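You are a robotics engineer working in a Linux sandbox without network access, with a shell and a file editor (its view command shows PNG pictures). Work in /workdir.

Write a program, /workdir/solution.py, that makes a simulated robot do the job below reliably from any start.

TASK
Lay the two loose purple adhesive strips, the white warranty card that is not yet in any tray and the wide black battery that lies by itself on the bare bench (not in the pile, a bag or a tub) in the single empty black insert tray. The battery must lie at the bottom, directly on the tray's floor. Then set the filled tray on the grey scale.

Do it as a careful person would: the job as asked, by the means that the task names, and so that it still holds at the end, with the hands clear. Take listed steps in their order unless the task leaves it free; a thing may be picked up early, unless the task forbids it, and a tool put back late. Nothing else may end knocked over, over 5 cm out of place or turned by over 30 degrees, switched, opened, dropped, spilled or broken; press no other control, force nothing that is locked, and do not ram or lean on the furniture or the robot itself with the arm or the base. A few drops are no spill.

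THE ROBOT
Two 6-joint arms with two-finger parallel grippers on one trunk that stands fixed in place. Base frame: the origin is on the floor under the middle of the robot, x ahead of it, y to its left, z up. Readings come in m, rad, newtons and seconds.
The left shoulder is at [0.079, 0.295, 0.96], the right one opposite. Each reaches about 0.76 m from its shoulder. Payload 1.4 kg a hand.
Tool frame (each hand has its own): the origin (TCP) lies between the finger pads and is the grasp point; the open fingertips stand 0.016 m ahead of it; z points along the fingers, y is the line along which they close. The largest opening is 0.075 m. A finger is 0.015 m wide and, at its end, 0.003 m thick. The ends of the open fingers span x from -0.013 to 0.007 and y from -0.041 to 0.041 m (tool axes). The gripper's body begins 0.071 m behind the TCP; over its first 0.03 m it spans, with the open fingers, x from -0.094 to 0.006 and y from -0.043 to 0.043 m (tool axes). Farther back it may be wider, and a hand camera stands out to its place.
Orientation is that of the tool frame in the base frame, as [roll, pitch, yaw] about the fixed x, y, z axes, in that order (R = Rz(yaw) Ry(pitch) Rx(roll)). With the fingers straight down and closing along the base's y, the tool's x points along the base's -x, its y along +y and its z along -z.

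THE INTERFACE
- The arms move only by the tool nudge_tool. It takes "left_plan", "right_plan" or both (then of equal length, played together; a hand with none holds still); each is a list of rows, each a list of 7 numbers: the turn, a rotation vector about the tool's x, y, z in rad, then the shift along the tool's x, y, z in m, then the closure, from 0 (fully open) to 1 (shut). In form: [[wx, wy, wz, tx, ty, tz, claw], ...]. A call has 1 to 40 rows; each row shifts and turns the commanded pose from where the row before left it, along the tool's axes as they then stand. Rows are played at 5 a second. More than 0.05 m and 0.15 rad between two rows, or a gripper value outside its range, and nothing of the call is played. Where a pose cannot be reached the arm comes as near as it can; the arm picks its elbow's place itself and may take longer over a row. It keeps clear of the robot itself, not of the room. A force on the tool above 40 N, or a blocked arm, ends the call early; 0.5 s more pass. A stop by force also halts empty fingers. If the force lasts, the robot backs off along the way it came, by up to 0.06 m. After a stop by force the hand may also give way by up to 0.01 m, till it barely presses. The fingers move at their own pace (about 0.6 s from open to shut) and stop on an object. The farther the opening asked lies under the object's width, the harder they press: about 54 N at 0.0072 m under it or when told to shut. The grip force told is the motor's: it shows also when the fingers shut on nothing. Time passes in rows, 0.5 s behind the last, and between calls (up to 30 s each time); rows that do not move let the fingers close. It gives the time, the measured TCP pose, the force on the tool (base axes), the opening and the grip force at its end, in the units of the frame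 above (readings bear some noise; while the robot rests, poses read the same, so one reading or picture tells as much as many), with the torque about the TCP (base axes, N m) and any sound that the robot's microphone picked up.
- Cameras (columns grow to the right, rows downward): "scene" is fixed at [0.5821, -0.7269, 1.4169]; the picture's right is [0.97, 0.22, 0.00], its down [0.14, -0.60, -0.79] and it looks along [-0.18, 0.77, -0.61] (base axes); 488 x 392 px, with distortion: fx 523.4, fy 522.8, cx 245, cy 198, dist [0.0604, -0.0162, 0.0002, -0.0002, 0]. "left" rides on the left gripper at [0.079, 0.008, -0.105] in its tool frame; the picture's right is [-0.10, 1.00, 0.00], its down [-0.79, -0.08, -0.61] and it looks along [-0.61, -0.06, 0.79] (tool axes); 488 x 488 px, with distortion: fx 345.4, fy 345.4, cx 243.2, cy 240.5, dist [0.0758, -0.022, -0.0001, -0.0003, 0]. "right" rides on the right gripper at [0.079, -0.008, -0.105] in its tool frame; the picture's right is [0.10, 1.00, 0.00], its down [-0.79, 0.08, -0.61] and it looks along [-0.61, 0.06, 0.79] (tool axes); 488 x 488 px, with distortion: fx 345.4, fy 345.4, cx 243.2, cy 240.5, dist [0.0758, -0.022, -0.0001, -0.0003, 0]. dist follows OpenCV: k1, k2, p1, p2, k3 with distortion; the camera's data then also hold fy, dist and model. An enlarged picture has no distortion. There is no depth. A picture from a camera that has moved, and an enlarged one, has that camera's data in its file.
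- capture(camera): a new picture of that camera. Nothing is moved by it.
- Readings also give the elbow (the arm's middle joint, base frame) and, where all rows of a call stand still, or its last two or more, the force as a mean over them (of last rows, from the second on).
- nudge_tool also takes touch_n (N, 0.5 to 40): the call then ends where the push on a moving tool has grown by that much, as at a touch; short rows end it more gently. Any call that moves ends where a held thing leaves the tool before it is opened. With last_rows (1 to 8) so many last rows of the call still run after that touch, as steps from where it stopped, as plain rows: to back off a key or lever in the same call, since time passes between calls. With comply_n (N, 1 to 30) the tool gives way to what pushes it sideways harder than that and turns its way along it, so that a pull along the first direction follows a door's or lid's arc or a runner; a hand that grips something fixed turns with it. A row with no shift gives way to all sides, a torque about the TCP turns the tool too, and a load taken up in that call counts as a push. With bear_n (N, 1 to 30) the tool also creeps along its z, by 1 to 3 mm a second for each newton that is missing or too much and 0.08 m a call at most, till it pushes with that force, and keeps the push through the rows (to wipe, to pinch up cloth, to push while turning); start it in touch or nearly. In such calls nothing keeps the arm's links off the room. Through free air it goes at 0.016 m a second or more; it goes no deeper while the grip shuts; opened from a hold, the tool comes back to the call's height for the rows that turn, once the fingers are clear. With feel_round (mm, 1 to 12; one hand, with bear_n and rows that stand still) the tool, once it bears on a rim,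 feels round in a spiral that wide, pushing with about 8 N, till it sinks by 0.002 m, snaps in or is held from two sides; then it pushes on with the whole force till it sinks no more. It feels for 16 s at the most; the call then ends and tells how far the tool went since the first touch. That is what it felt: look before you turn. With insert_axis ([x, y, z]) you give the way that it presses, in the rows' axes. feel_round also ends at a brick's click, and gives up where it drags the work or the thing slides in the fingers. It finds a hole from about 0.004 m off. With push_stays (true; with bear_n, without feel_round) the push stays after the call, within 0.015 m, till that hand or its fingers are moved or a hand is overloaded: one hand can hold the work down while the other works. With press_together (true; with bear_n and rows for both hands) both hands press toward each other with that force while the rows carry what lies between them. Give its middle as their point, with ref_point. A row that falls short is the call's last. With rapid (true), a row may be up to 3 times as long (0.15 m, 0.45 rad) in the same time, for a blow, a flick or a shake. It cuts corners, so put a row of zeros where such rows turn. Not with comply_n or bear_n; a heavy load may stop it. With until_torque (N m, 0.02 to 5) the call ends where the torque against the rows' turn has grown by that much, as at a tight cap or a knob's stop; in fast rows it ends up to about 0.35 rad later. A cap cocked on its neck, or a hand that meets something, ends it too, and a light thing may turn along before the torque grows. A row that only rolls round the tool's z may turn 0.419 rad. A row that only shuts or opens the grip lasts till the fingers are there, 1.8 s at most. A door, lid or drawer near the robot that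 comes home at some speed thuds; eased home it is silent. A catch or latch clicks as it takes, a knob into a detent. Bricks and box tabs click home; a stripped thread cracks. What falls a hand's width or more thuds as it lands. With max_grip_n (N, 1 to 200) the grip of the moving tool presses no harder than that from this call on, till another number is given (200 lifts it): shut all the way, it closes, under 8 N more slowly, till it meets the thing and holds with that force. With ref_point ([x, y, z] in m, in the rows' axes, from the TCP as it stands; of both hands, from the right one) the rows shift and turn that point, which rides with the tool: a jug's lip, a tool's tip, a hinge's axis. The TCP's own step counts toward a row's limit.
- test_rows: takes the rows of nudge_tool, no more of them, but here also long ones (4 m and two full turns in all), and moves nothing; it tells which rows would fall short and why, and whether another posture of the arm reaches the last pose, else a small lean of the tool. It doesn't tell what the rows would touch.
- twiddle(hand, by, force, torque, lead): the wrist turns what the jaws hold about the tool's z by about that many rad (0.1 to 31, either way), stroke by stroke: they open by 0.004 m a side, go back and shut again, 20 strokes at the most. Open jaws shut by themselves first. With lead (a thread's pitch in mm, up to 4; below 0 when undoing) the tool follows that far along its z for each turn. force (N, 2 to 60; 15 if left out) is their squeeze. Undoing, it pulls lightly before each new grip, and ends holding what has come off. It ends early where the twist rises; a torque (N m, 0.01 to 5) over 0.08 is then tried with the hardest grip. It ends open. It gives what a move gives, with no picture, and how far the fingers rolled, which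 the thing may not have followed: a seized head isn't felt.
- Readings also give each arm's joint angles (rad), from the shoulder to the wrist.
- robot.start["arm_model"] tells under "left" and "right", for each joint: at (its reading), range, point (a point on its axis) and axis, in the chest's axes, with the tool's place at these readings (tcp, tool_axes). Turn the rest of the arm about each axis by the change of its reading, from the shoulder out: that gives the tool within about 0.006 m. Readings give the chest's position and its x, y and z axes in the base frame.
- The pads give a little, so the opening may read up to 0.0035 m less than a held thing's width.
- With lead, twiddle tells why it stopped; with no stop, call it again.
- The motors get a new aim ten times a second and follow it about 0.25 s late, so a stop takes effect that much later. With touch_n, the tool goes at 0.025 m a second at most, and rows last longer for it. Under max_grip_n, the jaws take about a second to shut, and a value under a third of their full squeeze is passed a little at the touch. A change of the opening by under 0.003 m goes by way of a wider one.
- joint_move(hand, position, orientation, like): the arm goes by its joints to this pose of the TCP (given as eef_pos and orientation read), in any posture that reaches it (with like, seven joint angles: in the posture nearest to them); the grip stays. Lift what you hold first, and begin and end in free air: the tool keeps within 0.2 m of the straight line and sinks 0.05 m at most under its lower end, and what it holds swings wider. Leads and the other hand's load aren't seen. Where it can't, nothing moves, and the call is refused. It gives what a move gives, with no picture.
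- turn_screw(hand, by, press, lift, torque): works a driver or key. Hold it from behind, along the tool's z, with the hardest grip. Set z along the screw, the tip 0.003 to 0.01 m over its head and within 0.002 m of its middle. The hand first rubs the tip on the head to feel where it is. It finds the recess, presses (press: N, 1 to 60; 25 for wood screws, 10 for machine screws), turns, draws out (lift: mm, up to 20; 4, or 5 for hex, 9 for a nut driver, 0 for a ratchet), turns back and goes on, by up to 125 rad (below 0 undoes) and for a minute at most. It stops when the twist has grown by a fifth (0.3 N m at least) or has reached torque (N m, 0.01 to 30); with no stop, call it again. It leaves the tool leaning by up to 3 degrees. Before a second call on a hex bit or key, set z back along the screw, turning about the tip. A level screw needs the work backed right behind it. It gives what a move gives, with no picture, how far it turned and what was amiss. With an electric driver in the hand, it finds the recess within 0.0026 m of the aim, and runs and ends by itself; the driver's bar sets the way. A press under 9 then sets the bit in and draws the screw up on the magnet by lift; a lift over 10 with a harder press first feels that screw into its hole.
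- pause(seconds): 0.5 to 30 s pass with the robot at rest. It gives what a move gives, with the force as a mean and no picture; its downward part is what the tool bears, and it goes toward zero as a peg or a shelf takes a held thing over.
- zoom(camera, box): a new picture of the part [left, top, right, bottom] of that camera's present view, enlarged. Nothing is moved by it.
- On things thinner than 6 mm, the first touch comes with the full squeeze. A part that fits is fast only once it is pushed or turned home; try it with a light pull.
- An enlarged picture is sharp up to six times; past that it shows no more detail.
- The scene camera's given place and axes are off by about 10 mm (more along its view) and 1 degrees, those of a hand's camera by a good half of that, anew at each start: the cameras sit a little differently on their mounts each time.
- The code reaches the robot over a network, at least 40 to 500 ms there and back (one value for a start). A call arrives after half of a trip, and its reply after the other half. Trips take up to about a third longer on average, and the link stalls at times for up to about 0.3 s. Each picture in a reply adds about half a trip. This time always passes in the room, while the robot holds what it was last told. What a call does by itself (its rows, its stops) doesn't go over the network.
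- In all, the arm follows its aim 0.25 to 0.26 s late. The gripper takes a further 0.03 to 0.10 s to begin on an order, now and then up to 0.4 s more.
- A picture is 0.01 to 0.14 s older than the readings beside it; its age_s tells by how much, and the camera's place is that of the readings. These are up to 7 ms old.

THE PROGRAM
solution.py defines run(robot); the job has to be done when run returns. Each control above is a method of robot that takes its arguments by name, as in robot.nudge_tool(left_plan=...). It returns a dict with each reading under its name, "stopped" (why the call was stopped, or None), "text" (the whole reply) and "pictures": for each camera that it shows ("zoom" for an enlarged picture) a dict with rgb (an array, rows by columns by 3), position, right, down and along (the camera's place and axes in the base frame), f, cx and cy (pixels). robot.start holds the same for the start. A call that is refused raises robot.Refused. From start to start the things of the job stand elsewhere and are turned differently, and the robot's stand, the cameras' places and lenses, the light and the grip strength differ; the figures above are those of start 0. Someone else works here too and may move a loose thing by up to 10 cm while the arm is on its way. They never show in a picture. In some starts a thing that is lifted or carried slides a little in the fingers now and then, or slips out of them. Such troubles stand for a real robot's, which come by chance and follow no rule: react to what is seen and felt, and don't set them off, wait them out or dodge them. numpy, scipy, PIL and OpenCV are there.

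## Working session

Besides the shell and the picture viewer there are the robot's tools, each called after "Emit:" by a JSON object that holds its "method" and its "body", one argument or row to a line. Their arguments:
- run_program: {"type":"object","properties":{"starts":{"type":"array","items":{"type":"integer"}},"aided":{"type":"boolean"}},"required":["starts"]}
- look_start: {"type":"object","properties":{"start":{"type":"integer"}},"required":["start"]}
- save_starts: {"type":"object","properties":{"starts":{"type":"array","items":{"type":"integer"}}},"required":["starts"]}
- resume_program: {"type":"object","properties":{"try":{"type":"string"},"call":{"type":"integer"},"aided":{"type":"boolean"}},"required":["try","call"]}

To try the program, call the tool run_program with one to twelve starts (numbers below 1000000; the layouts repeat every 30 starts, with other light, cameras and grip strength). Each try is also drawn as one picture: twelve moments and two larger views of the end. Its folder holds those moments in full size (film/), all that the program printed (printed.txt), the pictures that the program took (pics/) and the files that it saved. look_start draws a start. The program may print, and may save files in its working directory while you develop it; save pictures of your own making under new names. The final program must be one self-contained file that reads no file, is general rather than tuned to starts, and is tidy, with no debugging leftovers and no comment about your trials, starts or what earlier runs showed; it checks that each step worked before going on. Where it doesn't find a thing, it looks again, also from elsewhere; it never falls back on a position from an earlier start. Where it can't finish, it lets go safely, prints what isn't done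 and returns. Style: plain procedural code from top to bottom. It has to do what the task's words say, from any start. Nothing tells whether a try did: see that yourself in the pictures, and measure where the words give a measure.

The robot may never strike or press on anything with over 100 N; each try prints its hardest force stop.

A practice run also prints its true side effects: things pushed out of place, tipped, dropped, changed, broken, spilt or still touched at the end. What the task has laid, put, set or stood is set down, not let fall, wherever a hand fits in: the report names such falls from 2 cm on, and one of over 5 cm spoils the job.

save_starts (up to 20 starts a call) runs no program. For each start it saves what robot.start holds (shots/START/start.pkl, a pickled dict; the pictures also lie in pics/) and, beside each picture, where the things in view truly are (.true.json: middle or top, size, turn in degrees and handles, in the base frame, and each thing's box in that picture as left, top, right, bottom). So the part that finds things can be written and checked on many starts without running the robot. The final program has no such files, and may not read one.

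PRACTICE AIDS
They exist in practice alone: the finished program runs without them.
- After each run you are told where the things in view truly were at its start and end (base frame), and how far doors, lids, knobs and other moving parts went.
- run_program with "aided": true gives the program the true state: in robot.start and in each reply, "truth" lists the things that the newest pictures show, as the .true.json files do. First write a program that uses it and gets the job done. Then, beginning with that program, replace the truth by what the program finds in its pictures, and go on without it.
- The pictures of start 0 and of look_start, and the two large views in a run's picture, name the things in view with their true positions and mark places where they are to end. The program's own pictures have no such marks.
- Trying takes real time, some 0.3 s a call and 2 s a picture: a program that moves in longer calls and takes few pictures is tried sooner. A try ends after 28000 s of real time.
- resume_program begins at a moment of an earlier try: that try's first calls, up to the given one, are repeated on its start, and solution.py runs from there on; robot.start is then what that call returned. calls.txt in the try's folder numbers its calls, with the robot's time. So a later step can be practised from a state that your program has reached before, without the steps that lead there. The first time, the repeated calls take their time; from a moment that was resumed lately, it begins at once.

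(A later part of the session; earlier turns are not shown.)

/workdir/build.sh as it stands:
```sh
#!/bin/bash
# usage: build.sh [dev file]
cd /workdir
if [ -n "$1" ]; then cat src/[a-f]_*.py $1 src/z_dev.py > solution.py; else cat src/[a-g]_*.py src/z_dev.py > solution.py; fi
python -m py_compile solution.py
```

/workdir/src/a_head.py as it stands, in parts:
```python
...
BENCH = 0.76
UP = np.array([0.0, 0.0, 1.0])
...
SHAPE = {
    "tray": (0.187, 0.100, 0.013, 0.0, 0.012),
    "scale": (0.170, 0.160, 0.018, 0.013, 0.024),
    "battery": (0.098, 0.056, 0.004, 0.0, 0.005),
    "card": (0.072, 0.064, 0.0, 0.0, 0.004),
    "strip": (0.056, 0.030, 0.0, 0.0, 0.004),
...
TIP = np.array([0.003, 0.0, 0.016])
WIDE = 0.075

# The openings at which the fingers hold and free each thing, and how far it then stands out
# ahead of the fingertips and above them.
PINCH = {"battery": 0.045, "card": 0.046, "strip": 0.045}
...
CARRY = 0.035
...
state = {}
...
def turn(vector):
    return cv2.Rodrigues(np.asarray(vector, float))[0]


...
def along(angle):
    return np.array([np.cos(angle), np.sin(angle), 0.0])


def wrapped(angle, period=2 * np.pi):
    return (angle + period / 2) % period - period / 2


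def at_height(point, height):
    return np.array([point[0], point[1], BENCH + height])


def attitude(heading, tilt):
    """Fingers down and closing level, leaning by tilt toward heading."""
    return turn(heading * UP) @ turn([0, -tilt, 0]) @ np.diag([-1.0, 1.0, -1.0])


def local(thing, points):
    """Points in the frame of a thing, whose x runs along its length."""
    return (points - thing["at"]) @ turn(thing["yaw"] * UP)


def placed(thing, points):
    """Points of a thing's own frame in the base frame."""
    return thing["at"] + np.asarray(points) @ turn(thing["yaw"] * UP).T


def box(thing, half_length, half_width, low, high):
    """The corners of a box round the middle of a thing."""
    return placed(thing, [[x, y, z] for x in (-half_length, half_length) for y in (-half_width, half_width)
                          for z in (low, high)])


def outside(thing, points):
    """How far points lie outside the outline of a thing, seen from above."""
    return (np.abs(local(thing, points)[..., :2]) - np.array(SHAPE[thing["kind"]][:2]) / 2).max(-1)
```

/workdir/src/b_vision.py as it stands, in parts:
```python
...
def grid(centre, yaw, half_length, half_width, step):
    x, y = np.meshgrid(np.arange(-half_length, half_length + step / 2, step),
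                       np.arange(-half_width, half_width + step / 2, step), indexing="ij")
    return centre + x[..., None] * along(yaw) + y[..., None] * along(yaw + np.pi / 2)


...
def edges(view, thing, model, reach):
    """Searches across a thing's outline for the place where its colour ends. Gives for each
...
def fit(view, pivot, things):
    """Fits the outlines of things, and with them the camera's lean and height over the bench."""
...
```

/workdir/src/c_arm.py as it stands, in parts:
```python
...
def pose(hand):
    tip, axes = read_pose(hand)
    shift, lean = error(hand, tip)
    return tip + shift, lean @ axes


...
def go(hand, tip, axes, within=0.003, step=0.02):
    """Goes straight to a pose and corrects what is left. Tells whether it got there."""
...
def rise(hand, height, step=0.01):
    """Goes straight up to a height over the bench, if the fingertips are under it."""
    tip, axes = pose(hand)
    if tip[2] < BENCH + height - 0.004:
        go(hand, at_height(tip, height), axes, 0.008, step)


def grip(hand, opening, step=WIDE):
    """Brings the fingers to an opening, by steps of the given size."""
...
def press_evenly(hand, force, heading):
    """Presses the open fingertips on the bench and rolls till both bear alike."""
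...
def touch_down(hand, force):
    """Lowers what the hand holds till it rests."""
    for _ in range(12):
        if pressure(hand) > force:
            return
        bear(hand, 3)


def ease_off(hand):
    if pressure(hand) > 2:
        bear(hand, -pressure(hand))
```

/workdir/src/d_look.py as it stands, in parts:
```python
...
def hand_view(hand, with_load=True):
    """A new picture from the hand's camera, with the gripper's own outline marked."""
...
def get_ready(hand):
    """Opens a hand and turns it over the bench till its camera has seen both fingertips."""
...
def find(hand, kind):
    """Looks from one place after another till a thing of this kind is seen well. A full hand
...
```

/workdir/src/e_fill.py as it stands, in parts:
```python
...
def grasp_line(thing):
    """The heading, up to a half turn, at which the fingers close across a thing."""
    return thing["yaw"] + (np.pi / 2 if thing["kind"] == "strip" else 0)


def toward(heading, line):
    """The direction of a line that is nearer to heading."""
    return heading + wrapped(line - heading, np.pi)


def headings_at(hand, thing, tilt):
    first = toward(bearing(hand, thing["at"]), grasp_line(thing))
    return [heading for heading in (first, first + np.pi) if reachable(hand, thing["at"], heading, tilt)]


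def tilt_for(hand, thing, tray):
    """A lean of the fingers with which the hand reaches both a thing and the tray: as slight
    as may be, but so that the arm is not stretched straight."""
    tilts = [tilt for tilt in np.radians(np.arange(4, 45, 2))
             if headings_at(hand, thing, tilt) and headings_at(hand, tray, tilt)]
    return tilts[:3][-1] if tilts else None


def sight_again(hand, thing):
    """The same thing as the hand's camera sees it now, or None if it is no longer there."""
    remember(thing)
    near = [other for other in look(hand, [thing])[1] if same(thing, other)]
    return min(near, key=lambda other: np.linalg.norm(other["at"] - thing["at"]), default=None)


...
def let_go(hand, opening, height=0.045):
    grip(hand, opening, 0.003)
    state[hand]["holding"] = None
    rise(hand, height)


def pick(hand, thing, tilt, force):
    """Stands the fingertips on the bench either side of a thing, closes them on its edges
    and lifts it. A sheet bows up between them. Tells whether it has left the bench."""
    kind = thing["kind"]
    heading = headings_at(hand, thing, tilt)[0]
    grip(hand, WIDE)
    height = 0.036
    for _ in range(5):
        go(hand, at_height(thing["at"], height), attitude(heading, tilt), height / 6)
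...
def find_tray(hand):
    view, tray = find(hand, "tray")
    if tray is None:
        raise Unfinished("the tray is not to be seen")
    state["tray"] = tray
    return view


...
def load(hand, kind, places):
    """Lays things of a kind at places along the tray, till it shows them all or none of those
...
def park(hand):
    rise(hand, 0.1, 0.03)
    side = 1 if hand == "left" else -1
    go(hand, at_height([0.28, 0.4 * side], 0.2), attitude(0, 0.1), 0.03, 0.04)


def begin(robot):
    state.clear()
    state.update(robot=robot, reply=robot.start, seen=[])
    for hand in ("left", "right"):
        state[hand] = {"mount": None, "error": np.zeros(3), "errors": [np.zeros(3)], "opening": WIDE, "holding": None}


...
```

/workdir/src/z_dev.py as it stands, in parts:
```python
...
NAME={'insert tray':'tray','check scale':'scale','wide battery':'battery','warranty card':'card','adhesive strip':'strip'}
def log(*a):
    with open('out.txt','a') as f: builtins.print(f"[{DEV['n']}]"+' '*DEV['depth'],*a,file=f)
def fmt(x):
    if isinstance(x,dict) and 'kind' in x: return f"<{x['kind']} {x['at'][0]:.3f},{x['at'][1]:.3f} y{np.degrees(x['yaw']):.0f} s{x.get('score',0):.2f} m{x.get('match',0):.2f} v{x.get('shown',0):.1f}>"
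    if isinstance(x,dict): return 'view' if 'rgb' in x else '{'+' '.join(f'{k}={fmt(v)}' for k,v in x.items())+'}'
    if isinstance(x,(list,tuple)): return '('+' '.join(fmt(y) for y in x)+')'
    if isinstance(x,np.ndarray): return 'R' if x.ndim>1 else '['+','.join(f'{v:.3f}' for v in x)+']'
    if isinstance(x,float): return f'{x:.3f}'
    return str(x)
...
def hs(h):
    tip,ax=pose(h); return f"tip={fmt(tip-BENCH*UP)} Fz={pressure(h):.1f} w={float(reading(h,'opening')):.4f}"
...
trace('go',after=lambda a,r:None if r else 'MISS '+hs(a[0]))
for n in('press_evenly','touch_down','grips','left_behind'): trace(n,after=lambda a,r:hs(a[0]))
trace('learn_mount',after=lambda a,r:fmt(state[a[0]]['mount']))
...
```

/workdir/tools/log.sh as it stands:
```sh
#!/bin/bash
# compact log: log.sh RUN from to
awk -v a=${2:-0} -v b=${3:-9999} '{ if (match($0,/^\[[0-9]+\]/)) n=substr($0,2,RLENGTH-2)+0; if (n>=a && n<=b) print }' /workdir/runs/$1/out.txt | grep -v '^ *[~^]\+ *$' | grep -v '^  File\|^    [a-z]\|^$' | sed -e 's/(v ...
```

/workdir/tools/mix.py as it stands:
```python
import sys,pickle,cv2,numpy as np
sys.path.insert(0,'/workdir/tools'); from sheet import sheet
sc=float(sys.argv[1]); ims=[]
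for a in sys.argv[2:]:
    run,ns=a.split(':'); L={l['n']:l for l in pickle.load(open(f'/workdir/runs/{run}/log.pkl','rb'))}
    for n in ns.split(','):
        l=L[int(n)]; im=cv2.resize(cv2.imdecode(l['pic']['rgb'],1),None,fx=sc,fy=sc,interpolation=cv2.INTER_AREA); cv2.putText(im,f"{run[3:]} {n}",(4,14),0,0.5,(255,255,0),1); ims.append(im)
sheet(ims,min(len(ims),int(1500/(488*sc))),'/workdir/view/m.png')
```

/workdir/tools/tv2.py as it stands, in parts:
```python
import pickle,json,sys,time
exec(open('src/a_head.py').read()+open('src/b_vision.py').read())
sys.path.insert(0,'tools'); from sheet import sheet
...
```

Emit:
{"method": "resume_program", "body": {
  "try": "027_start13",
  "call": 98,
  "aided": true
}}

```text
start 13: the program ran to its end; ended at 154 s after 7 calls; force stops 0; side effects: none; picture: runs/029_start13/film.png
truly, at the start (base frame, m): wide battery middle [0.445, -0.021, 0.762], turned -45.0 degrees; insert top [0.324, 0.115, 0.762], turned -45.0 degrees; adhesive strip middle [0.498, 0.145, 0.76], its own corners [[0.467, 0.139, 0.76], [0.486, 0.116, 0.76], [0.53, 0.151, 0.76], [0.511, 0.174, 0.76]], 100% lying open; adhesive strip middle [0.534, 0.117, 0.76], its own corners [[0.504, 0.106, 0.76], [0.527, 0.086, 0.76], [0.564, 0.128, 0.76], [0.541, 0.148, 0.76]], 100% lying open; warranty card middle [0.452, 0.198, 0.76], its own corners [[0.405, 0.191, 0.76], [0.454, 0.15, 0.76], [0.5, 0.205, 0.76], [0.451, 0.246, 0.76]], 100% lying open; insert tray middle [0.325, 0.113, 0.767], turned -45.0 degrees; check scale middle [0.634, -0.225, 0.769], turned -132.0 degrees; phone battery middle [0.531, 0.405, 0.821], turned -173.0 degrees; phone battery middle [0.533, 0.406, 0.816], turned -170.0 degrees; phone battery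 middle [0.532, 0.401, 0.807], turned -165.0 degrees; phone battery middle [0.533, 0.405, 0.812], turned -169.0 degrees; phone battery middle [0.536, 0.403, 0.803], turned -164.0 degrees; phone battery middle [0.535, 0.398, 0.794], turned -156.0 degrees; phone battery middle [0.536, 0.403, 0.798], turned -163.0 degrees; phone battery middle [0.536, 0.397, 0.789], turned -157.0 degrees; phone battery middle [0.536, 0.395, 0.785], turned -157.0 degrees
truly, at the end (base frame, m): wide battery middle [0.321, 0.117, 0.764], turned -45.0 degrees; insert top [0.324, 0.115, 0.762], turned -45.0 degrees; adhesive strip middle [0.531, 0.172, 0.76], its own corners [[0.557, 0.19, 0.76], [0.561, 0.161, 0.76], [0.506, 0.153, 0.76], [0.502, 0.183, 0.76]], 100% lying open; adhesive strip middle [0.534, 0.117, 0.76], its own corners [[0.504, 0.106, 0.76], [0.527, 0.086, 0.76], [0.564, 0.128, 0.76], [0.541, 0.148, 0.76]], 100% lying open; warranty card middle [0.324, 0.112, 0.766], its own corners [[0.321, 0.16, 0.766], [0.276, 0.115, 0.766], [0.326, 0.064, 0.766], [0.372, 0.109, 0.766]], 100% lying open; insert tray middle [0.325, 0.113, 0.767], turned -45.0 degrees; check scale middle [0.634, -0.225, 0.769], turned -132.0 degrees; phone battery middle [0.61, 0.062, 0.765], turned 45.0 degrees; returns tub middle [0.626, 0.046, 0.785], turned -45.0 degrees; phone battery middle [0.642, 0.03, 0.765], turned 46.0 degrees; phone battery middle [0.536, 0.397, 0.789], turned -157.0 degrees; phone battery middle [0.535, 0.398, 0.794], turned -156.0 degrees; phone battery middle [0.532, 0.401, 0.807], turned -165.0 degrees; packed carton middle [0.761, 0.191, 0.811], turned -55.0 degrees; packed carton middle [0.763, 0.186, 0.791], turned -50.0 degrees; phone battery middle [0.533, 0.405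, 0.812], turned -169.0 degrees
truly, parts that move: check scale tare button slides from 0 (shut) to 2 (open) mm: -0 at the start, -0 to -0 on the way, -0 at the end
```

```bash
cd /workdir && cut -c1-250 runs/029_start13/out.txt; python tools/mix.py 0.75 029_start13:1,3,6 2>&1 | tail -1
```

```text
[1] RES tip=[0.501,0.134,-0.001] Fz=5.6 w=0.0452 [0.070,-0.110,0.020] [0.495, 0.147, 0.769] [[0.467, 0.146, 0.761], [0.486, 0.122, 0.76], [0.522, 0.147, 0.761], [0.505, 0.172, 0.76]] 0.777
[3] RES tip=[0.502,0.134,0.000] Fz=3.4 w=0.0452 [0.000,-0.030,-0.010] [0.495, 0.147, 0.769] [[0.467, 0.146, 0.761], [0.486, 0.122, 0.76], [0.522, 0.147, 0.761], [0.505, 0.172, 0.76]] 0.777
[6] RES tip=[0.502,0.135,0.036] Fz=-1.5 w=0.0452 [-0.030,-0.010,0.020] [0.534, 0.117, 0.76] [[0.504, 0.106, 0.76], [0.527, 0.086, 0.76], [0.564, 0.128, 0.76], [0.541, 0.148, 0.76]] 0.76
[6] END cpu 0 batt[0.321, 0.117, 0.764] y-45 t0 stri[0.531, 0.172, 0.762] top0.763 stri[0.534, 0.117, 0.76] top0.76 card[0.324, 0.112, 0.766] top0.766 tray[0.325, 0.113, 0.767] y-45 t0
```

View /workdir/view/m.png

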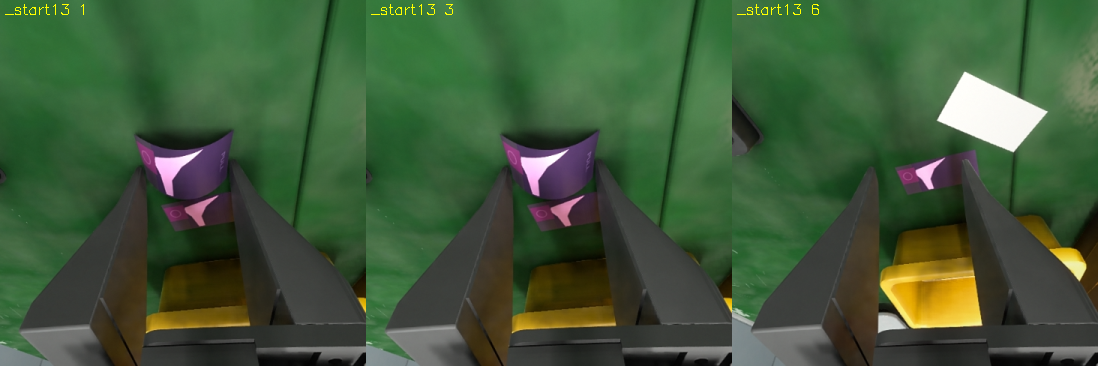

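```bash
cd /workdir && tools/log.sh 027_start13 76 102 220 | grep "look"; cat tools/track.py | head -40
```

```text
[79] < look (<tray .326,.104 y135 s1.06 m0.93 v1.0> <strip .500,.135 y38 s0.85 m0.58 v0.2>)) lean=[0.5 3.6] sag=2.4 h=152
[81] < look (<strip .506,.137 y39 s1.03 m0.98 v1.0> <strip .542,.108 y49 s1.02 m0.98 v1.0>)) lean=[-0.4 2.2] sag=-0.2 h=162
[85] < look (<strip .503,.135 y38 s1.03 m0.98 v1.0> <strip .538,.106 y48 s1.05 m0.95 v1.0>)) lean=[0.3 3.2] sag=-0.8 h=33
[91] < look (<strip .503,.135 y38 s1.03 m0.98 v1.0> <strip .538,.107 y48 s1.00 m0.89 v1.0>)) lean=[0.6 3. ] sag=-2.0 h=14
import sys,pickle,numpy as np
# prints when things' true places change while not held
for run in sys.argv[1:]:
    L=pickle.load(open(f'/workdir/runs/{run}/log.pkl','rb')); last={}; out=[]
    for l in L:
        for t in l['truth'] or []:
            k=t['name']
            if k not in('insert tray','check scale','wide battery','warranty card') or t['centre'][1]>0.5: continue
            c=np.array(t['centre']); hold=l['hand'].get('holding')
            if hold and k.endswith(hold): last.pop(k,None); continue
            if k in last and np.linalg.norm(c-last[k][1])>0.006: out.append(f"{k.split()[-1]} {last[k][0]}->{l['n']} {((c-last[k][1])*1000).round().astype(int).tolist()}")
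            last[k]=(l['n'],c)
    print(run,'; '.join(out))
```

```bash
cd /workdir && cat > dev/x9.py <<'E'


def nearest_true(h,at):
    return min([t for t in DEV['last'] if t['name']=='adhesive strip'],key=lambda t:np.linalg.norm(np.array(t['centre'])[:2]-at[:2]))
def trial(hand, thing, tilt, force, offset):
    kind = thing["kind"]
    heading = headings_at(hand, thing, tilt)[0]
    grip(hand, WIDE)
    for height in (0.036,0.014):
        go(hand, at_height(thing["at"], height), attitude(heading, tilt), height / 6)
        thing = sight_again(hand, thing)
        if thing is None: return log('RES lost')
        heading = toward(heading, grasp_line(thing))
    axes = attitude(heading, tilt); F=np.array([along(heading),along(heading+np.pi/2),UP])*1000
    spot=thing['at']+offset*along(heading)
    go(hand, at_height(spot, 0.003), axes, 0.003, 0.008)
    def rel():
        v=hand_view(hand,False); tip=pose(hand)[0]; ch,(f,)=fit(v,tip,[thing])
        return f"rd{(F@(tip-spot)).round(1)} seen{(F@(tip+ch[2]*UP-f['at'])).round(1)} yaw{np.degrees(wrapped(grasp_line(f)-heading,np.pi)):.0f} m{f['match']:.1f}"
    a=rel()
    press_evenly(hand, force, heading)
    b=rel(); t0=nearest_true(hand,thing['at']); c0=np.array(t0['own_corners'])
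    def ends():
        hand_view(hand,False); t=nearest_true(hand,np.array(t0['centre'])); d=(np.array(t['own_corners'])-c0)@F.T
        return f"{(d[0]+d[1])/2}{(d[2]+d[3])/2} top{(t['top_z']-BENCH)*1000:.0f}", t
    grip(hand, PINCH[kind], 0.003)
    c,_=ends()
    ease_off(hand)
    go(hand, at_height(spot, CARRY), axes, 0.008, 0.01)
    go(hand, at_height(spot-0.03*along(heading), CARRY), axes, 0.008, 0.02)
    go(hand, at_height(spot, CARRY), axes, 0.008, 0.02)
    d,t=ends()
    log('RES',f"off{offset*1000:.0f} tilt{np.degrees(tilt):.0f} | {a} | {b} | {c} | {d}", 'OK' if t['top_z']>0.79 and min(x[2] for x in t['own_corners'])>0.77 else 'FAIL')
    go(hand, at_height(spot, 0.004), axes, 0.003, 0.008)
    let_go(hand, 0.066)
def run(robot):
    begin(robot); h='left'
    park('right'); get_ready(h); find_tray(h)
    view,thing=find(h,'strip')
    two=[t for t in state['seen'] if t['kind']=='strip'][:2]
    for k,offset in enumerate((0,0,-0.004,-0.004,0.004,0.004,-0.008,-0.008)):
        thing=two[k%len(two)]
        tilt=tilt_for(h,thing,state['tray'])
        if tilt is None: continue
        trial(h,thing,tilt,6,offset)
E
./build.sh dev/x9.py
```

```text
(no output)
```

Emit:
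{"method": "run_program", "body": {
  "starts": [10,13,17,18],
  "aided": true
}}

```text
start 10: the program ran to its end; ended at 350 s after 240 calls; force stops 0; side effects: none; picture: runs/030_start10/film.png
truly, at the start (base frame, m): wide battery middle [0.481, -0.056, 0.762], turned -45.0 degrees; insert top [0.359, 0.079, 0.762], turned -45.0 degrees; adhesive strip middle [0.534, 0.11, 0.76], its own corners [[0.503, 0.104, 0.76], [0.522, 0.081, 0.76], [0.565, 0.116, 0.76], [0.546, 0.139, 0.76]], 100% lying open; adhesive strip middle [0.569, 0.082, 0.76], its own corners [[0.54, 0.07, 0.76], [0.562, 0.051, 0.76], [0.599, 0.093, 0.76], [0.576, 0.113, 0.76]], 100% lying open; warranty card middle [0.488, 0.163, 0.76], its own corners [[0.44, 0.156, 0.76], [0.489, 0.115, 0.76], [0.535, 0.17, 0.76], [0.486, 0.211, 0.76]], 100% lying open; insert tray middle [0.361, 0.078, 0.767], turned -45.0 degrees; check scale middle [0.612, -0.254, 0.769], turned -111.0 degrees; phone battery middle [0.573, 0.403, 0.825], turned -89.0 degrees; short battery middle [0.567, 0.421, 0.821], turned -81.0 degrees; short battery middle [0.564, 0.419, 0.807], turned -75.0 degrees; short battery middle [0.57, 0.422, 0.816], turned -81.0 degrees; short battery middle [0.564, 0.416, 0.794], turned -67.0 degrees; short battery middle [0.567, 0.419, 0.803], turned -74.0 degrees; short battery middle [0.572, 0.422, 0.812], turned -80.0 degrees; short battery middle [0.566, 0.415, 0.789], turned -67.0 degrees; short battery middle [0.569, 0.42, 0.798], turned -73.0 degrees
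truly, at the end (base frame, m): wide battery middle [0.481, -0.056, 0.762], turned -45.0 degrees; adhesive strip middle [0.511, 0.139, 0.76], its own corners [[0.522, 0.109, 0.76], [0.492, 0.113, 0.76], [0.5, 0.168, 0.76], [0.53, 0.164, 0.76]], 100% lying open; adhesive strip middle [0.59, 0.096, 0.76], its own corners [[0.578, 0.067, 0.762], [0.559, 0.09, 0.76], [0.602, 0.126, 0.76], [0.621, 0.103, 0.761]], 100% lying open; warranty card middle [0.486, 0.156, 0.76], its own corners [[0.438, 0.154, 0.76], [0.483, 0.108, 0.76], [0.535, 0.159, 0.76], [0.49, 0.204, 0.76]], 100% lying open; insert tray middle [0.361, 0.078, 0.767], turned -45.0 degrees; check scale middle [0.612, -0.254, 0.769], turned -111.0 degrees; phone battery middle [0.645, 0.027, 0.765], turned 45.0 degrees; returns tub middle [0.661, 0.011, 0.785], turned -45.0 degrees; phone battery middle [0.677, -0.005, 0.765], turned 46.0 degrees; packed carton middle [0.796, 0.156, 0.811], turned -55.0 degrees; packed carton middle [0.798, 0.151, 0.791], turned -50.0 degrees; packed carton middle [0.799, 0.156, 0.77], turned -53.0 degrees; rejects tub middle [0.76, -0.088, 0.785], turned -45.0 degrees; check scale tare button middle [0.536, -0.281, 0.779], slid to -0.0 (shut 0.0, open 0.002); charge key middle [1.009, 0.066, 0.837], slid to -0.0 (shut 0.0, open 0.002)
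truly, parts that move: check scale tare button slides from 0 (shut) to 2 (open) mm: -0 at the start, -0 to -0 on the way, -0 at the end; long-cell contact arm turns from 0 (shut) to 108 (open) degrees: 108 at the start, 108 to 108 on the way, 108 at the end; return belt switch turns from 0 (shut) to 60 (open) degrees: 0 at the start, 0 to 0 on the way, 0 at the end; charge key slides from 0 (shut) to 2 (open) mm: -0 at the start, -0 to -0 on the way, -0 at the end

start 13: the program ran to its end; ended at 329 s after 237 calls; force stops 0; side effects: none; picture: runs/030_start13/film.png
truly, at the start (base frame, m): wide battery middle [0.445, -0.021, 0.762], turned -45.0 degrees; insert top [0.324, 0.115, 0.762], turned -45.0 degrees; adhesive strip middle [0.498, 0.145, 0.76], its own corners [[0.467, 0.139, 0.76], [0.486, 0.116, 0.76], [0.53, 0.151, 0.76], [0.511, 0.174, 0.76]], 100% lying open; adhesive strip middle [0.534, 0.117, 0.76], its own corners [[0.504, 0.106, 0.76], [0.527, 0.086, 0.76], [0.564, 0.128, 0.76], [0.541, 0.148, 0.76]], 100% lying open; warranty card middle [0.452, 0.198, 0.76], its own corners [[0.405, 0.191, 0.76], [0.454, 0.15, 0.76], [0.5, 0.205, 0.76], [0.451, 0.246, 0.76]], 100% lying open; insert tray middle [0.325, 0.113, 0.767], turned -45.0 degrees; check scale middle [0.634, -0.225, 0.769], turned -132.0 degrees; phone battery middle [0.531, 0.405, 0.821], turned -173.0 degrees; phone battery middle [0.533, 0.406, 0.816], turned -170.0 degrees; phone battery middle [0.532, 0.401, 0.807], turned -165.0 degrees; phone battery middle [0.533, 0.405, 0.812], turned -169.0 degrees; phone battery middle [0.536, 0.403, 0.803], turned -164.0 degrees; phone battery middle [0.535, 0.398, 0.794], turned -156.0 degrees; phone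 battery middle [0.536, 0.403, 0.798], turned -163.0 degrees; phone battery middle [0.536, 0.397, 0.789], turned -157.0 degrees; phone battery middle [0.536, 0.395, 0.785], turned -157.0 degrees
truly, at the end (base frame, m): wide battery middle [0.445, -0.021, 0.762], turned -45.0 degrees; insert top [0.324, 0.115, 0.762], turned -45.0 degrees; adhesive strip middle [0.493, 0.158, 0.762], its own corners [[0.522, 0.161, 0.766], [0.51, 0.139, 0.77], [0.463, 0.154, 0.767], [0.472, 0.18, 0.762]], 98% lying open; adhesive strip middle [0.535, 0.111, 0.763], its own corners [[0.539, 0.086, 0.774], [0.515, 0.088, 0.766], [0.529, 0.141, 0.76], [0.558, 0.132, 0.76]], 100% lying open; warranty card middle [0.452, 0.198, 0.76], its own corners [[0.405, 0.191, 0.76], [0.454, 0.15, 0.76], [0.5, 0.205, 0.76], [0.451, 0.246, 0.76]], 100% lying open; insert tray middle [0.325, 0.113, 0.767], turned -45.0 degrees; check scale middle [0.634, -0.225, 0.769], turned -132.0 degrees; phone battery middle [0.61, 0.062, 0.765], turned 45.0 degrees; returns tub middle [0.626, 0.046, 0.785], turned -45.0 degrees; phone battery middle [0.642, 0.03, 0.765], turned 46.0 degrees; packed carton middle [0.761, 0.191, 0.811], turned -55.0 degrees; packed carton middle [0.763, 0.186, 0.791], turned -50.0 degrees; packed carton middle [0.764, 0.191, 0.77], turned -53.0 degrees; rejects tub middle [0.725, -0.053, 0.785], turned -45.0 degrees; phone battery middle [0.535, 0.393, 0.776], turned -151.0 degrees; phone battery middle [0.536, 0.395, 0.785], turned -157.0 degrees

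start 17: the program ran to its end; ended at 330 s after 236 calls; force stops 0; side effects: none; picture: runs/030_start17/film.png
truly, at the start (base frame, m): wide battery middle [0.481, -0.057, 0.762], turned -45.0 degrees; insert top [0.359, 0.079, 0.762], turned -45.0 degrees; adhesive strip middle [0.534, 0.11, 0.76], its own corners [[0.503, 0.104, 0.76], [0.522, 0.08, 0.76], [0.565, 0.116, 0.76], [0.546, 0.139, 0.76]], 100% lying open; adhesive strip middle [0.569, 0.081, 0.76], its own corners [[0.54, 0.07, 0.76], [0.562, 0.05, 0.76], [0.599, 0.093, 0.76], [0.576, 0.112, 0.76]], 100% lying open; warranty card middle [0.488, 0.163, 0.76], its own corners [[0.44, 0.156, 0.76], [0.489, 0.114, 0.76], [0.536, 0.17, 0.76], [0.487, 0.211, 0.76]], 100% lying open; insert tray middle [0.361, 0.078, 0.767], turned -45.0 degrees; check scale middle [0.61, -0.285, 0.769], turned -104.0 degrees; check scale tare button middle [0.537, -0.32, 0.779], slid to -0.0 (shut 0.0, open 0.002); returns tub middle [0.661, 0.011, 0.785], turned -45.0 degrees; phone battery middle [0.645, 0.027, 0.765], turned 45.0 degrees; phone battery middle [0.566, 0.37, 0.821], turned -173.0 degrees; phone battery middle [0.677, -0.006, 0.765], turned 46.0 degrees; phone battery middle [0.568, 0.37, 0.816], turned -170.0 degrees; phone battery middle [0.567, 0.366, 0.807], turned -165.0 degrees; phone battery middle [0.569, 0.369, 0.812], turned -169.0 degrees; phone battery middle [0.571, 0.367, 0.803], turned -164.0 degrees
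truly, at the end (base frame, m): wide battery middle [0.481, -0.057, 0.762], turned -45.0 degrees; insert top [0.359, 0.079, 0.762], turned -45.0 degrees; adhesive strip middle [0.536, 0.091, 0.76], its own corners [[0.558, 0.068, 0.76], [0.567, 0.096, 0.76], [0.514, 0.114, 0.76], [0.505, 0.085, 0.76]], 100% lying open; adhesive strip middle [0.553, 0.081, 0.76], its own corners [[0.548, 0.049, 0.76], [0.524, 0.067, 0.76], [0.558, 0.112, 0.76], [0.582, 0.094, 0.76]], 100% lying open; warranty card middle [0.488, 0.163, 0.76], its own corners [[0.44, 0.156, 0.76], [0.489, 0.114, 0.76], [0.536, 0.17, 0.76], [0.487, 0.211, 0.76]], 100% lying open; insert tray middle [0.361, 0.078, 0.767], turned -45.0 degrees; check scale middle [0.61, -0.285, 0.769], turned -104.0 degrees; phone battery middle [0.645, 0.027, 0.765], turned 45.0 degrees; returns tub middle [0.661, 0.011, 0.785], turned -45.0 degrees; phone battery middle [0.677, -0.006, 0.765], turned 46.0 degrees; phone battery middle [0.571, 0.357, 0.776], turned -151.0 degrees; phone battery middle [0.571, 0.359, 0.785], turned -157.0 degrees; phone battery middle [0.571, 0.358, 0.771], turned -150.0 degrees; phone battery middle [0.571, 0.359, 0.78], turned -154.0 degrees; phone battery middle [0.571, 0.361, 0.789], turned -157.0 degrees; phone battery middle [0.571, 0.363, 0.794], turned -156.0 degrees
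truly, parts that move: check scale tare button slides from 0 (shut) to 2 (open) mm: -0 at the start, -0 to -0 on the way, -0 at the end

start 18: the program ran to its end; ended at 324 s after 219 calls; force stops 0; side effects: none; picture: runs/030_start18/film.png
truly, at the start (base frame, m): wide battery middle [0.481, -0.057, 0.762], turned -45.0 degrees; insert top [0.359, 0.079, 0.762], turned -45.0 degrees; adhesive strip middle [0.534, 0.11, 0.76], its own corners [[0.503, 0.104, 0.76], [0.522, 0.08, 0.76], [0.565, 0.116, 0.76], [0.546, 0.139, 0.76]], 100% lying open; adhesive strip middle [0.569, 0.081, 0.76], its own corners [[0.54, 0.07, 0.76], [0.562, 0.05, 0.76], [0.599, 0.093, 0.76], [0.576, 0.112, 0.76]], 100% lying open; warranty card middle [0.488, 0.163, 0.76], its own corners [[0.44, 0.156, 0.76], [0.489, 0.114, 0.76], [0.536, 0.17, 0.76], [0.487, 0.211, 0.76]], 100% lying open; insert tray middle [0.361, 0.078, 0.767], turned -45.0 degrees; check scale middle [0.653, -0.274, 0.769], turned 34.0 degrees; phone battery middle [0.566, 0.37, 0.821], turned -173.0 degrees; returns tub middle [0.661, 0.011, 0.785], turned -45.0 degrees; phone battery middle [0.568, 0.37, 0.816], turned -170.0 degrees; phone battery middle [0.567, 0.366, 0.807], turned -165.0 degrees; phone battery middle [0.569, 0.369, 0.812], turned -169.0 degrees; phone battery middle [0.645, 0.027, 0.765], turned 45.0 degrees; phone battery middle [0.571, 0.367, 0.803], turned -164.0 degrees; phone battery middle [0.571, 0.363, 0.794], turned -156.0 degrees; phone battery middle [0.571, 0.367, 0.798], turned -163.0 degrees
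truly, at the end (base frame, m): wide battery middle [0.481, -0.057, 0.762], turned -45.0 degrees; insert top [0.359, 0.079, 0.762], turned -45.0 degrees; adhesive strip middle [0.519, 0.129, 0.76], its own corners [[0.519, 0.097, 0.76], [0.493, 0.111, 0.76], [0.519, 0.161, 0.761], [0.545, 0.147, 0.76]], 100% lying open; adhesive strip middle [0.594, 0.111, 0.76], its own corners [[0.597, 0.079, 0.76], [0.569, 0.091, 0.76], [0.592, 0.142, 0.76], [0.62, 0.13, 0.76]], 100% lying open; warranty card middle [0.488, 0.162, 0.76], its own corners [[0.441, 0.155, 0.76], [0.489, 0.114, 0.76], [0.536, 0.169, 0.76], [0.487, 0.21, 0.76]], 100% lying open; insert tray middle [0.361, 0.078, 0.767], turned -45.0 degrees; check scale middle [0.653, -0.274, 0.769], turned 34.0 degrees; phone battery middle [0.645, 0.027, 0.765], turned 45.0 degrees; returns tub middle [0.661, 0.011, 0.785], turned -45.0 degrees; phone battery middle [0.677, -0.006, 0.765], turned 46.0 degrees; packed carton middle [0.796, 0.156, 0.811], turned -55.0 degrees; packed carton middle [0.798, 0.151, 0.791], turned -50.0 degrees; packed carton middle [0.799, 0.156, 0.77], turned -53.0 degrees; rejects tub middle [0.76, -0.088, 0.785], turned -45.0 degrees; phone battery middle [0.571, 0.357, 0.776], turned -151.0 degrees; phone battery middle [0.571, 0.359, 0.785], turned -157.0 degrees
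```

```bash
cd /workdir && for s in 10 13 17 18; do echo "== $s"; grep RES runs/030_start$s/out.txt | sed -e 's/^.*RES //; s/  */ /g; s/\[ /[/g; s/ \]/]/g; s/rd\[[^]]*\] //' ; done
```

```text
== 10
off0 tilt18 | seen[-0.2 0.8 4.3] yaw0 m1.0 | rd[-0.4 0.1 1.2] seen[-0.7 0.5 1.9] yaw0 m1.0 | [0.2 8.2 3.][-0. -3.2 0.5] top18 | [0.2 8.2 37.][-0.3 -3.6 34.5] top52 OK
off0 tilt28 | seen[-1.1 -1.2 1.4] yaw0 m0.9 | rd[-1.4 -1. 0.2] seen[-1. -1.2 1.3] yaw1 m0.9 | [-1.2 4.3 1.][0.6 -7.5 2.5] top18 | [-0.4 5.7 35.][1.7 -6.5 37.] top52 OK
off-4 tilt18 | seen[-3.2 -1.2 4.2] yaw0 m1.0 | rd[-1.5 -0.3 1.1] seen[-5. -0.7 1.6] yaw0 m1.0 | [0.6 4.7 0.5][0.7 -7. 4.] top18 | [2.2 6.6 34.5][1.9 -5.5 37.5] top51 OK
off-4 tilt28 | seen[-3.5 -3. 2.3] yaw0 m0.9 | rd[0.1 -2. 0.1] seen[-3.7 -2.7 1.4] yaw0 m0.9 | [-0.9 3.9 1.5][0.1 -8.1 2.5] top19 | [-1.4 8.9 37.][-0.1 -3.5 38.] top55 OK
off4 tilt16 | seen[5.3 -1.9 2.5] yaw0 m1.0 | rd[0.7 -0.6 0.7] seen[5.5 -1.8 1.7] yaw0 m1.0 | [-2.4 4.1 0.][0.2 -7.4 0.5] top17 | [5.8 7.5 0.][-31. -7. 0.] top0 FAIL
off4 tilt28 | seen[3.3 0.6 2.] yaw-0 m0.9 | rd[-0.8 -0.6 -0.5] seen[3.3 0.7 1.3] yaw-0 m0.9 | [0.3 6.4 1.][-0.6 -6. 3.5] top19 | [5. 7.9 33.5][3.3 -5.1 37.] top53 OK
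off-8 tilt18 | seen[-6.7 0.4 3.3] yaw-0 m0.9 | rd[-1. 0.6 -0.2] seen[-8. 0.5 1.5] yaw-0 m0.9 | [0.1 6.6 0.][0.5 -3.5 0.] top16 | [-13.3 8.8 0.][-11.8 9. 0.5] top1 FAIL
off-8 tilt28 | seen[-20.1 -2.5 10.6] yaw-1 m0.9 | rd[-2.2 0.7 -0.3] seen[-22.1 -2.9 10.5] yaw-1 m0.8 | [2.5 5.7 0.5][2.5 -5.7 1.5] top18 | [-10.9 6.8 28.][-9.2 -4.5 30.] top41 OK
== 13
off0 tilt8 | seen[0. 0.5 4.8] yaw0 m1.0 | rd[-1.3 -1.7 -0.5] seen[-1.4 -0.6 1.9] yaw-0 m1.0 | [0.1 5. 1.5][-1.6 -4.5 2.] top16 | [0.9 7.6 36.5][-1.3 -4.1 35.5] top52 OK
off0 tilt16 | seen[2.1 0.8 6.5] yaw0 m0.9 | rd[-1. -0.9 -0.6] seen[-0.6 -0. 1.6] yaw-0 m0.9 | [0.1 7.4 2.][-0. -6.7 1.] top18 | [1.4 5.9 37.][0.4 -5.7 36.5] top52 OK
off-4 tilt8 | seen[-5. 0.7 3.] yaw0 m1.0 | rd[-1. 0.4 0.1] seen[-4.9 1.1 1.6] yaw0 m1.0 | [0.4 7.5 0.5][0.3 -3.5 0.5] top16 | [-4.7 8.4 33.5][-5.8 -3. 33.] top38 OK
off-4 tilt16 | seen[-2.2 0.4 6.3] yaw0 m0.9 | rd[-1.7 -0.5 -1.6] seen[-4.3 -0.3 1.5] yaw0 m0.9 | [-0.1 4.6 1.][-0.4 -6.4 0.] top17 | [-2.5 6.5 33.5][-3.8 -4.7 32.] top44 OK
lost
lost
off-8 tilt8 | seen[-8. 1.8 17.4] yaw-1 m0.7 | rd[3.2 -0.1 12.7] seen[-6.7 0.6 13.8] yaw-3 m0.7 | [18.5 19.3 0.][-22.3 -12.8 0.] top11 | [5.1 6.2 0.][-13.2 -0.3 0.] top11 FAIL
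off-8 tilt12 | seen[-4.1 0.8 8.4] yaw1 m0.6 | rd[3. 0.1 5.5] seen[-4.2 0.5 6.8] yaw1 m0.6 | [-1.6 7.9 -0.5][-0.2 2.1 1.] top16 | [-3.3 2.1 32.5][-2.2 -4.4 30.5] top48 OK
== 17
off0 tilt28 | seen[1.1 -0.2 6.1] yaw0 m0.8 | rd[-0.7 -0.2 -0.9] seen[-0.2 -0.6 2.] yaw0 m0.8 | [0.1 6.7 1.5][-0. -5.3 1.] top17 | [1.8 4.8 38.][2.7 -6.9 37.5] top54 OK
off0 tilt16 | seen[-0.9 -1.5 2.2] yaw0 m1.0 | rd[-1.9 -0.7 0.1] seen[-1.1 -1.4 1.9] yaw0 m1.0 | [-0.2 5.3 0.5][0.1 -7.1 1.5] top17 | [2.9 6. 35.5][2.7 -5.4 36.5] top53 OK
off-4 tilt26 | seen[-2.8 -0.4 4.6] yaw0 m0.8 | rd[-3.4 -1.4 -0.8] seen[-6.5 -1.5 1.7] yaw1 m0.8 | [0.4 4.9 0.5][0.1 -8.5 3.] top20 | [4. 6.8 36.][4.3 -4.9 38.] top55 OK
off-4 tilt16 | seen[-4.7 0.7 2.2] yaw0 m1.0 | rd[-1.1 0. -0.] seen[-4.8 0.6 1.8] yaw0 m1.0 | [0.2 6.4 1.][0.4 -5.6 1.] top17 | [2.3 6.6 37.][2.2 -5.9 36.] top53 OK
off4 tilt26 | seen[4.4 2.6 4.2] yaw-0 m0.8 | rd[-0.7 -0.6 -0.8] seen[3. 1.8 1.8] yaw0 m0.8 | [-0.1 7.8 4.5][-4.2 -4.3 6.] top21 | [1.2 6.3 39.5][-2.9 -5.8 40.] top56 OK
off4 tilt16 | seen[6.3 1. 3.8] yaw-0 m1.0 | rd[1.3 0.7 0.2] seen[5.6 0.6 1.8] yaw-0 m1.0 | [0.3 6.4 0.][-1.8 -5.1 0.5] top17 | [40.7 39.4 1.][-10.1 -41.7 0.] top1 FAIL
off-8 tilt26 | seen[-6.8 -1.2 4.] yaw0 m0.7 | rd[-1.6 -1.2 -1.1] seen[-32.8 -7.5 21.1] yaw-1 m0.8 | [0.9 4.5 0.5][1.7 -7. 0.5] top18 | [-12.4 -9.2 0.][-14.2 -8.7 0.] top0 FAIL
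lost
== 18
off0 tilt20 | seen[-0.4 -0.2 1.8] yaw0 m1.0 | rd[-0.8 -0.3 0.1] seen[-0.4 -0. 1.6] yaw0 m1.0 | [-0.3 5.3 1.][0.8 -6.3 1.] top17 | [-0.5 6.7 35.5][-0.1 -5. 34.5] top52 OK
off0 tilt28 | seen[0.5 -0.7 5.3] yaw0 m0.9 | rd[-1. -1.4 0.6] seen[-0.8 -1.1 1.4] yaw0 m0.9 | [-2.9 4.8 0.5][0.7 -7.5 4.] top19 | [-0.7 6.8 36.][2.2 -6.1 41.] top58 OK
off-4 tilt18 | seen[-3.1 1.4 2.9] yaw0 m1.0 | rd[0.7 0.5 1.1] seen[-3.5 1.4 1.7] yaw0 m1.0 | [-0. 6.4 1.][-0.4 -6.1 0.5] top17 | [-0.7 9.5 36.5][-1.5 -2.7 36.] top53 OK
off-4 tilt28 | seen[-4.6 0. 1.6] yaw0 m1.0 | rd[-1. -0.3 1.] seen[-4.6 0.1 1.5] yaw0 m1.0 | [-0.1 5.7 1.5][0.8 -6.4 3.] top19 | [0.2 10.3 35.][0.7 -2.1 36.] top52 OK
off4 tilt18 | seen[3.9 0.6 1.7] yaw0 m1.0 | rd[-2.3 -0.9 0.6] seen[2.5 -0.2 1.7] yaw0 m1.0 | [-0.6 5.6 5.][-0.3 -6.8 0.] top19 | [2. 7.3 38.5][2.7 -5.4 33.5] top52 OK
off4 tilt28 | seen[5.2 1.1 5.4] yaw0 m1.0 | rd[0. -0. -0.] seen[4.2 0.7 1.6] yaw0 m1.0 | [-0. 6.4 0.5][-0.3 -5.3 0.5] top17 | [11.3 40.3 0.][-9.9 35.3 0.] top0 FAIL
off-8 tilt18 | seen[-7.6 -2.2 2.2] yaw-0 m1.0 | rd[-0.9 -0.3 -0.3] seen[-8.2 -1.1 1.8] yaw-0 m1.0 | [-1.1 3.4 0.][-0.3 -7.5 0.] top17 | [-11. 3.1 0.][-33.3 -0.7 0.5] top1 FAIL
lost
```

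```bash
cd /workdir && tools/log.sh 026_start7 15 42 200 | grep -v "> find\|< find" | head -30; echo; tools/log.sh 026_start4 41 92 200 | grep -v "> find\|< find\|< look" | head -20; sed -n 28,36p runs/026_start7/calls.txt
```

```text
[15] < look (<battery .448,-.031 y131 s0.98 m0.99 v1.0> <strip .549,.102 y44 s0.97 m1.00 v0.5> <scale .560,-.205 y367 s0.81 m1.00 v0.8>)) lean=[0.2 0.1] sag=6.2 h=161
[15] < tilt_for .279 
[15] > pick (left <battery .448,-.031 y131 s0.98 m0.99 v1.0> .279 6)
[18] < look (<battery .453,-.028 y131 s0.98 m0.82 v1.0> <scale .564,-.202 y7 s0.65 m1.00 v0.7>)) lean=[-0.2 0.2] sag=1.6 h=35
[23] < look (<battery .452,-.028 y131 s0.98 m0.92 v1.0>)) lean=[-0.5 -1.3] sag=1.3 h=13
[25] < press_evenly None tip=[.452,-.027,.003] Fz=5.8 w=.0751
[29] < grips True tip=[.454,-.029,.038] Fz=-0.9 w=.0551
[29] < pick = True 
 TRUTH batt[.448,-.022,.795] y-45 t1 stri[.499,.145,0.76] card[.453,.198,0.76] tray[.325,.113,.767] y-45 t0
[29] > lay (left .279 0)
[30] STOPPED stopped in row 9 (left hand): the held thing left the tool; the commanded pose is now the measured one
[32] < look (<tray .324,.111 y130 s0.96 m0.58 v0.7>)) lean=[ 4.1 11.3] sag=-5.0 h=26
[34] < look (<tray .328,.114 y131 s0.96 m1.00 v0.3>)) lean=[1.4 1. ] sag=-1.1 h=39
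[34] < grips False tip=[.325,.110,.039] Fz=-1.3 w=.0454
[36] < lay = None 
 TRUTH batt[.429,-.007,.762] y-45 t0 stri[.499,.145,0.76] stri[.534,.117,0.76] card[.453,.198,0.76] tray[.325,.113,.767] y-45 t0
[39] < look (<card .459,.180 y46 s1.06 m1.00 v0.9> <tray .328,.104 y131 s1.03 m0.93 v0.8> <battery .424,-.026 y131 s0.83 m0.83 v1.0>)) lean=[-0.6 -1. ] sag=2.7 h=159
[39] < recognise () = <battery .316,.159 y311 s0.34 m0.99 v1.0> [.050,-.027,.000]
[39] < count_inside 0 
[41] < look (<strip .549,.102 y44 s1.00 m1.00 v0.6> <battery .432,-.016 y131 s0.97 m0.96 v1.0> <scale .560,-.206 y367 s0.84 m1.00 v0.7>)) lean=[0.3 0.1] sag=6.3 h=156
[41] < tilt_for .175 
[41] > pick (left <battery .432,-.016 y131 s0.97 m0.96 v1.0> .175 6)

[41] < tilt_for .140 
[41] > pick (left <card .530,.191 y48 s1.06 m1.00 v1.0> .140 6)
[63] < press_evenly None tip=[.524,.196,-.001] Fz=5.5 w=.0746
[68] < left_behind False tip=[.527,.195,.036] Fz=-1.8 w=.0461
[68] < pick = True 
 TRUTH batt[0.39,.119,.764] y-44 t0 stri[.569,.145,0.76] stri[.605,.117,0.76] card[.521,.194,.783] tray[.396,.113,.767] y-45 t0
[68] > lay (left .140 0)
[84] < lay = None 
 TRUTH batt[0.39,.119,.764] y-44 t0 stri[.569,.145,0.76] stri[.605,.117,0.76] card[.485,.177,0.76] tray[.396,.113,.767] y-45 t0
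[87] < recognise () = <card .486,.163 y359 s0.50 m1.00 v1.0> [-.017,-.105,.000]
[87] < count_inside 0 
[89] < tilt_for .140 
[89] > pick (left <card .490,.168 y-1 s1.07 m1.00 v1.0> .140 6)
28 41.7 s nudge_tool
29 43.4 s nudge_tool
30 45.8 s nudge_tool
31 48.7 s nudge_tool
32 48.9 s capture
33 51.4 s nudge_tool
34 51.6 s capture
35 55.2 s nudge_tool
36 56.5 s nudge_tool
```

```bash
cd /workdir && cp -r src dev/src_v2 && python - <<'E'
import re
p='src/e_fill.py'; s=open(p).read()
old=s[s.index("    axes = attitude(heading, tilt)\n    if not go(hand, at_height(thing[\"at\"], 0.003)"):s.index("    grip(hand, PINCH[kind]")]
new='''    axes = attitude(heading, tilt)
    if not stand_by(hand, thing, heading, axes, force):
        return False
'''
s=s.replace(old,new)
s=s.replace('''def pick(hand, thing, tilt, force):''','''def stand_by(hand, thing, heading, axes, force):
    """Stands the open fingertips on the bench at the middle of a thing's edges. As they shift
    under the load, and a sheet held off its middle springs out, that is checked by eye."""
    for _ in range(3):
        if not go(hand, at_height(thing["at"] - BITE * along(heading), 0.003), axes, 0.003, 0.008):
            return False
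        press_evenly(hand, force, heading)
        if thing["kind"] == "battery":
            break
        unloaded = state[hand]["error"]
        seen = sight_again(hand, thing) or thing
        off = (seen["at"] - pose(hand)[0]) @ along(heading) - BITE
        state[hand]["error"] = unloaded
        if abs(off) < (0.0022 if thing["kind"] == "strip" else 0.005):
            break
        ease_off(hand)
        rise(hand, 0.009)
        thing = dict(thing, at=thing["at"] + off * along(heading))
    return True


def pick(hand, thing, tilt, force):''')
open(p,'w').write(s)
p='src/a_head.py'; s=open(p).read()
s=s.replace('''WIDE = 0.075
''','''WIDE = 0.075
BITE = 0.002  # how far ahead of that point the fingertips meet a thing's edge
''')
open(p,'w').write(s)
E
cat > dev/x10.py <<'E'


def drag(hand, spot, shift, height, opening=0.0, swing=0.0):
    tray = state["tray"]
    for tilt in np.radians(np.arange(0, 45, 2)):
        hs_ = headings_at(hand, dict(tray, at=spot), tilt)
        if hs_: break
    heading = hs_[0]
    grip(hand, opening)
    go(hand, at_height(spot, 0.035), attitude(heading, tilt), 0.005)
    seen = sight_again(hand, tray)
    if seen: spot = spot + seen["at"] - tray["at"]
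    go(hand, at_height(spot, height + 0.004), attitude(heading, tilt), 0.002, 0.006)
    touch_down(hand, 3)
    hand_view(hand)
    tip, axes = pose(hand)
    go(hand, tip + shift, turn(swing * UP) @ axes, 0.003, 0.005)
    log('RES dragged', hs(hand), fmt(shift)); hand_view(hand)
    ease_off(hand)
    rise(hand, 0.05)

def true_thing(kind, skip=None):
    name={v:k for k,v in NAME.items()}
    T=[t for t in DEV['last'] if t['name']=='insert tray' and t['centre'][1]<0.4][0]
    tt={'kind':'tray','at':at_height(T['centre'],0),'yaw':toward(state['tray']['yaw'],np.radians(T['yaw']))}
    out=[]
    for t in DEV['last']:
        if t['name']==name[kind] and t['centre'][1]<0.4:
            if kind=='battery': yaw=np.radians(t['yaw']); z=t['tilt']
            else:
                c=np.array(t['own_corners']); e=max([c[1]-c[0],c[2]-c[1]],key=np.linalg.norm); yaw=np.arctan2(e[1],e[0]); z=((c[:,2]-BENCH)*1000).round().astype(int).tolist()
            out.append({'kind':kind,'at':placed(state['tray'],local(tt,at_height(t['centre'],0))),'yaw':yaw-tt['yaw']+state['tray']['yaw'],'z':z})
    return out, tt

def tidy(hand, kind):
    for _ in range(4):
        find_tray(hand); tray=state['tray']
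        things,tt=true_thing(kind); bad=None
        for t in things:
            L,W=SHAPE[kind][:2]
            c=local(tray,box(t,L/2,W/2,0,0))[:,:2]
            near=outside(tray,grid(t['at'],t['yaw'],L/2+0.015,W/2+0.015,0.004)).min()<0
            log('RES',kind,(local(tray,t['at'])[:2]*1000),f"yaw{np.degrees(wrapped(t['yaw']-tray['yaw'],np.pi)):.0f}",t['z'],'tray',fmt(tt['at'][:2]),f"{np.degrees(tt['yaw']):.0f}")
            if near and not (np.abs(c)<(0.072,0.0455)).all(): bad=t
        if bad is None: return
        p=local(tray,bad['at']); L,W=SHAPE[kind][:2]
        pts=grid(bad['at'],bad['yaw'],L/2-0.01,W/2-0.01,0.002).reshape(-1,3)
        if outside(tray,bad['at'])>-0.005:
            k=np.argmax(np.abs(p[:2])-np.array(SHAPE['tray'][:2])/2); way=along(tray['yaw']+k*np.pi/2)*np.sign(p[k])
            shift=way*(0.03-outside(tray,box(bad,L/2,W/2,0,0)).min()); h=0.004 if kind=='battery' else 0
        else:
            keep=np.clip(p[0],-0.02,0.02) if kind=='strip' else 0
            shift=placed(tray,[keep,0,0])-bad['at']; way=shift/np.linalg.norm(shift); h=0.006
            if np.linalg.norm(shift)<0.012:
                drag(hand,bad['at'],shift,h,0.036,wrapped(tray['yaw']-bad['yaw'],np.pi/2)); continue
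        d=pts@way; spot=pts[d>d.max()-0.005].mean(0)
        drag(hand,spot,shift,h)

PLANS={0:{'battery':(0.06,0.004),'card':(0.0,0.03),'strip':(0.02,0.03)},
       1:{'battery':(0.11,0.006),'card':(0.0,0.06),'strip':(0.03,0.06)},
       2:{'battery':(0.08,0.008),'card':(0.01,0.042),'strip':(0.02,0.045)},
       3:{'battery':(0.043,0.0),'card':(0.0,0.02),'strip':(0.04,0.075)}}
def run(robot):
    begin(robot); h='left'
    plan=PLANS[int(__import__('os').getcwd().split('start')[-1])%4] if 'start' in __import__('os').getcwd() else PLANS[int(robot.start['left_eef_pos'][0]*1e4)%4]
    log('RES plan',plan)
    park('right'); get_ready(h); find_tray(h)
    for kind, places in (("battery", [0]), ("card", [0]), ("strip", [-0.017, 0.017])):
        view,thing=find(h,kind); tilt=tilt_for(h,thing,state['tray'])
        if pick(h,thing,tilt,6):
            heading=headings_at(h,state['tray'],tilt)[0]; a,b=plan[kind]
            go(h,at_height(state['tray']['at']+a*along(heading)+b*along(heading+np.pi/2),CARRY),attitude(heading,tilt),0.005)
            grip(h,WIDE); state[h]['holding']=None; rise(h,0.05)
            tidy(h,kind)
        things,_=true_thing(kind)
        if kind!='strip' and outside(state['tray'],things[0]['at'])>0: load(h,kind,places)
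E
sed -i "s/for n in('press_evenly'/trace('stand_by')\nfor n in('press_evenly'/" src/z_dev.py; ./build.sh dev/x10.py
```

```text
(no output)
```

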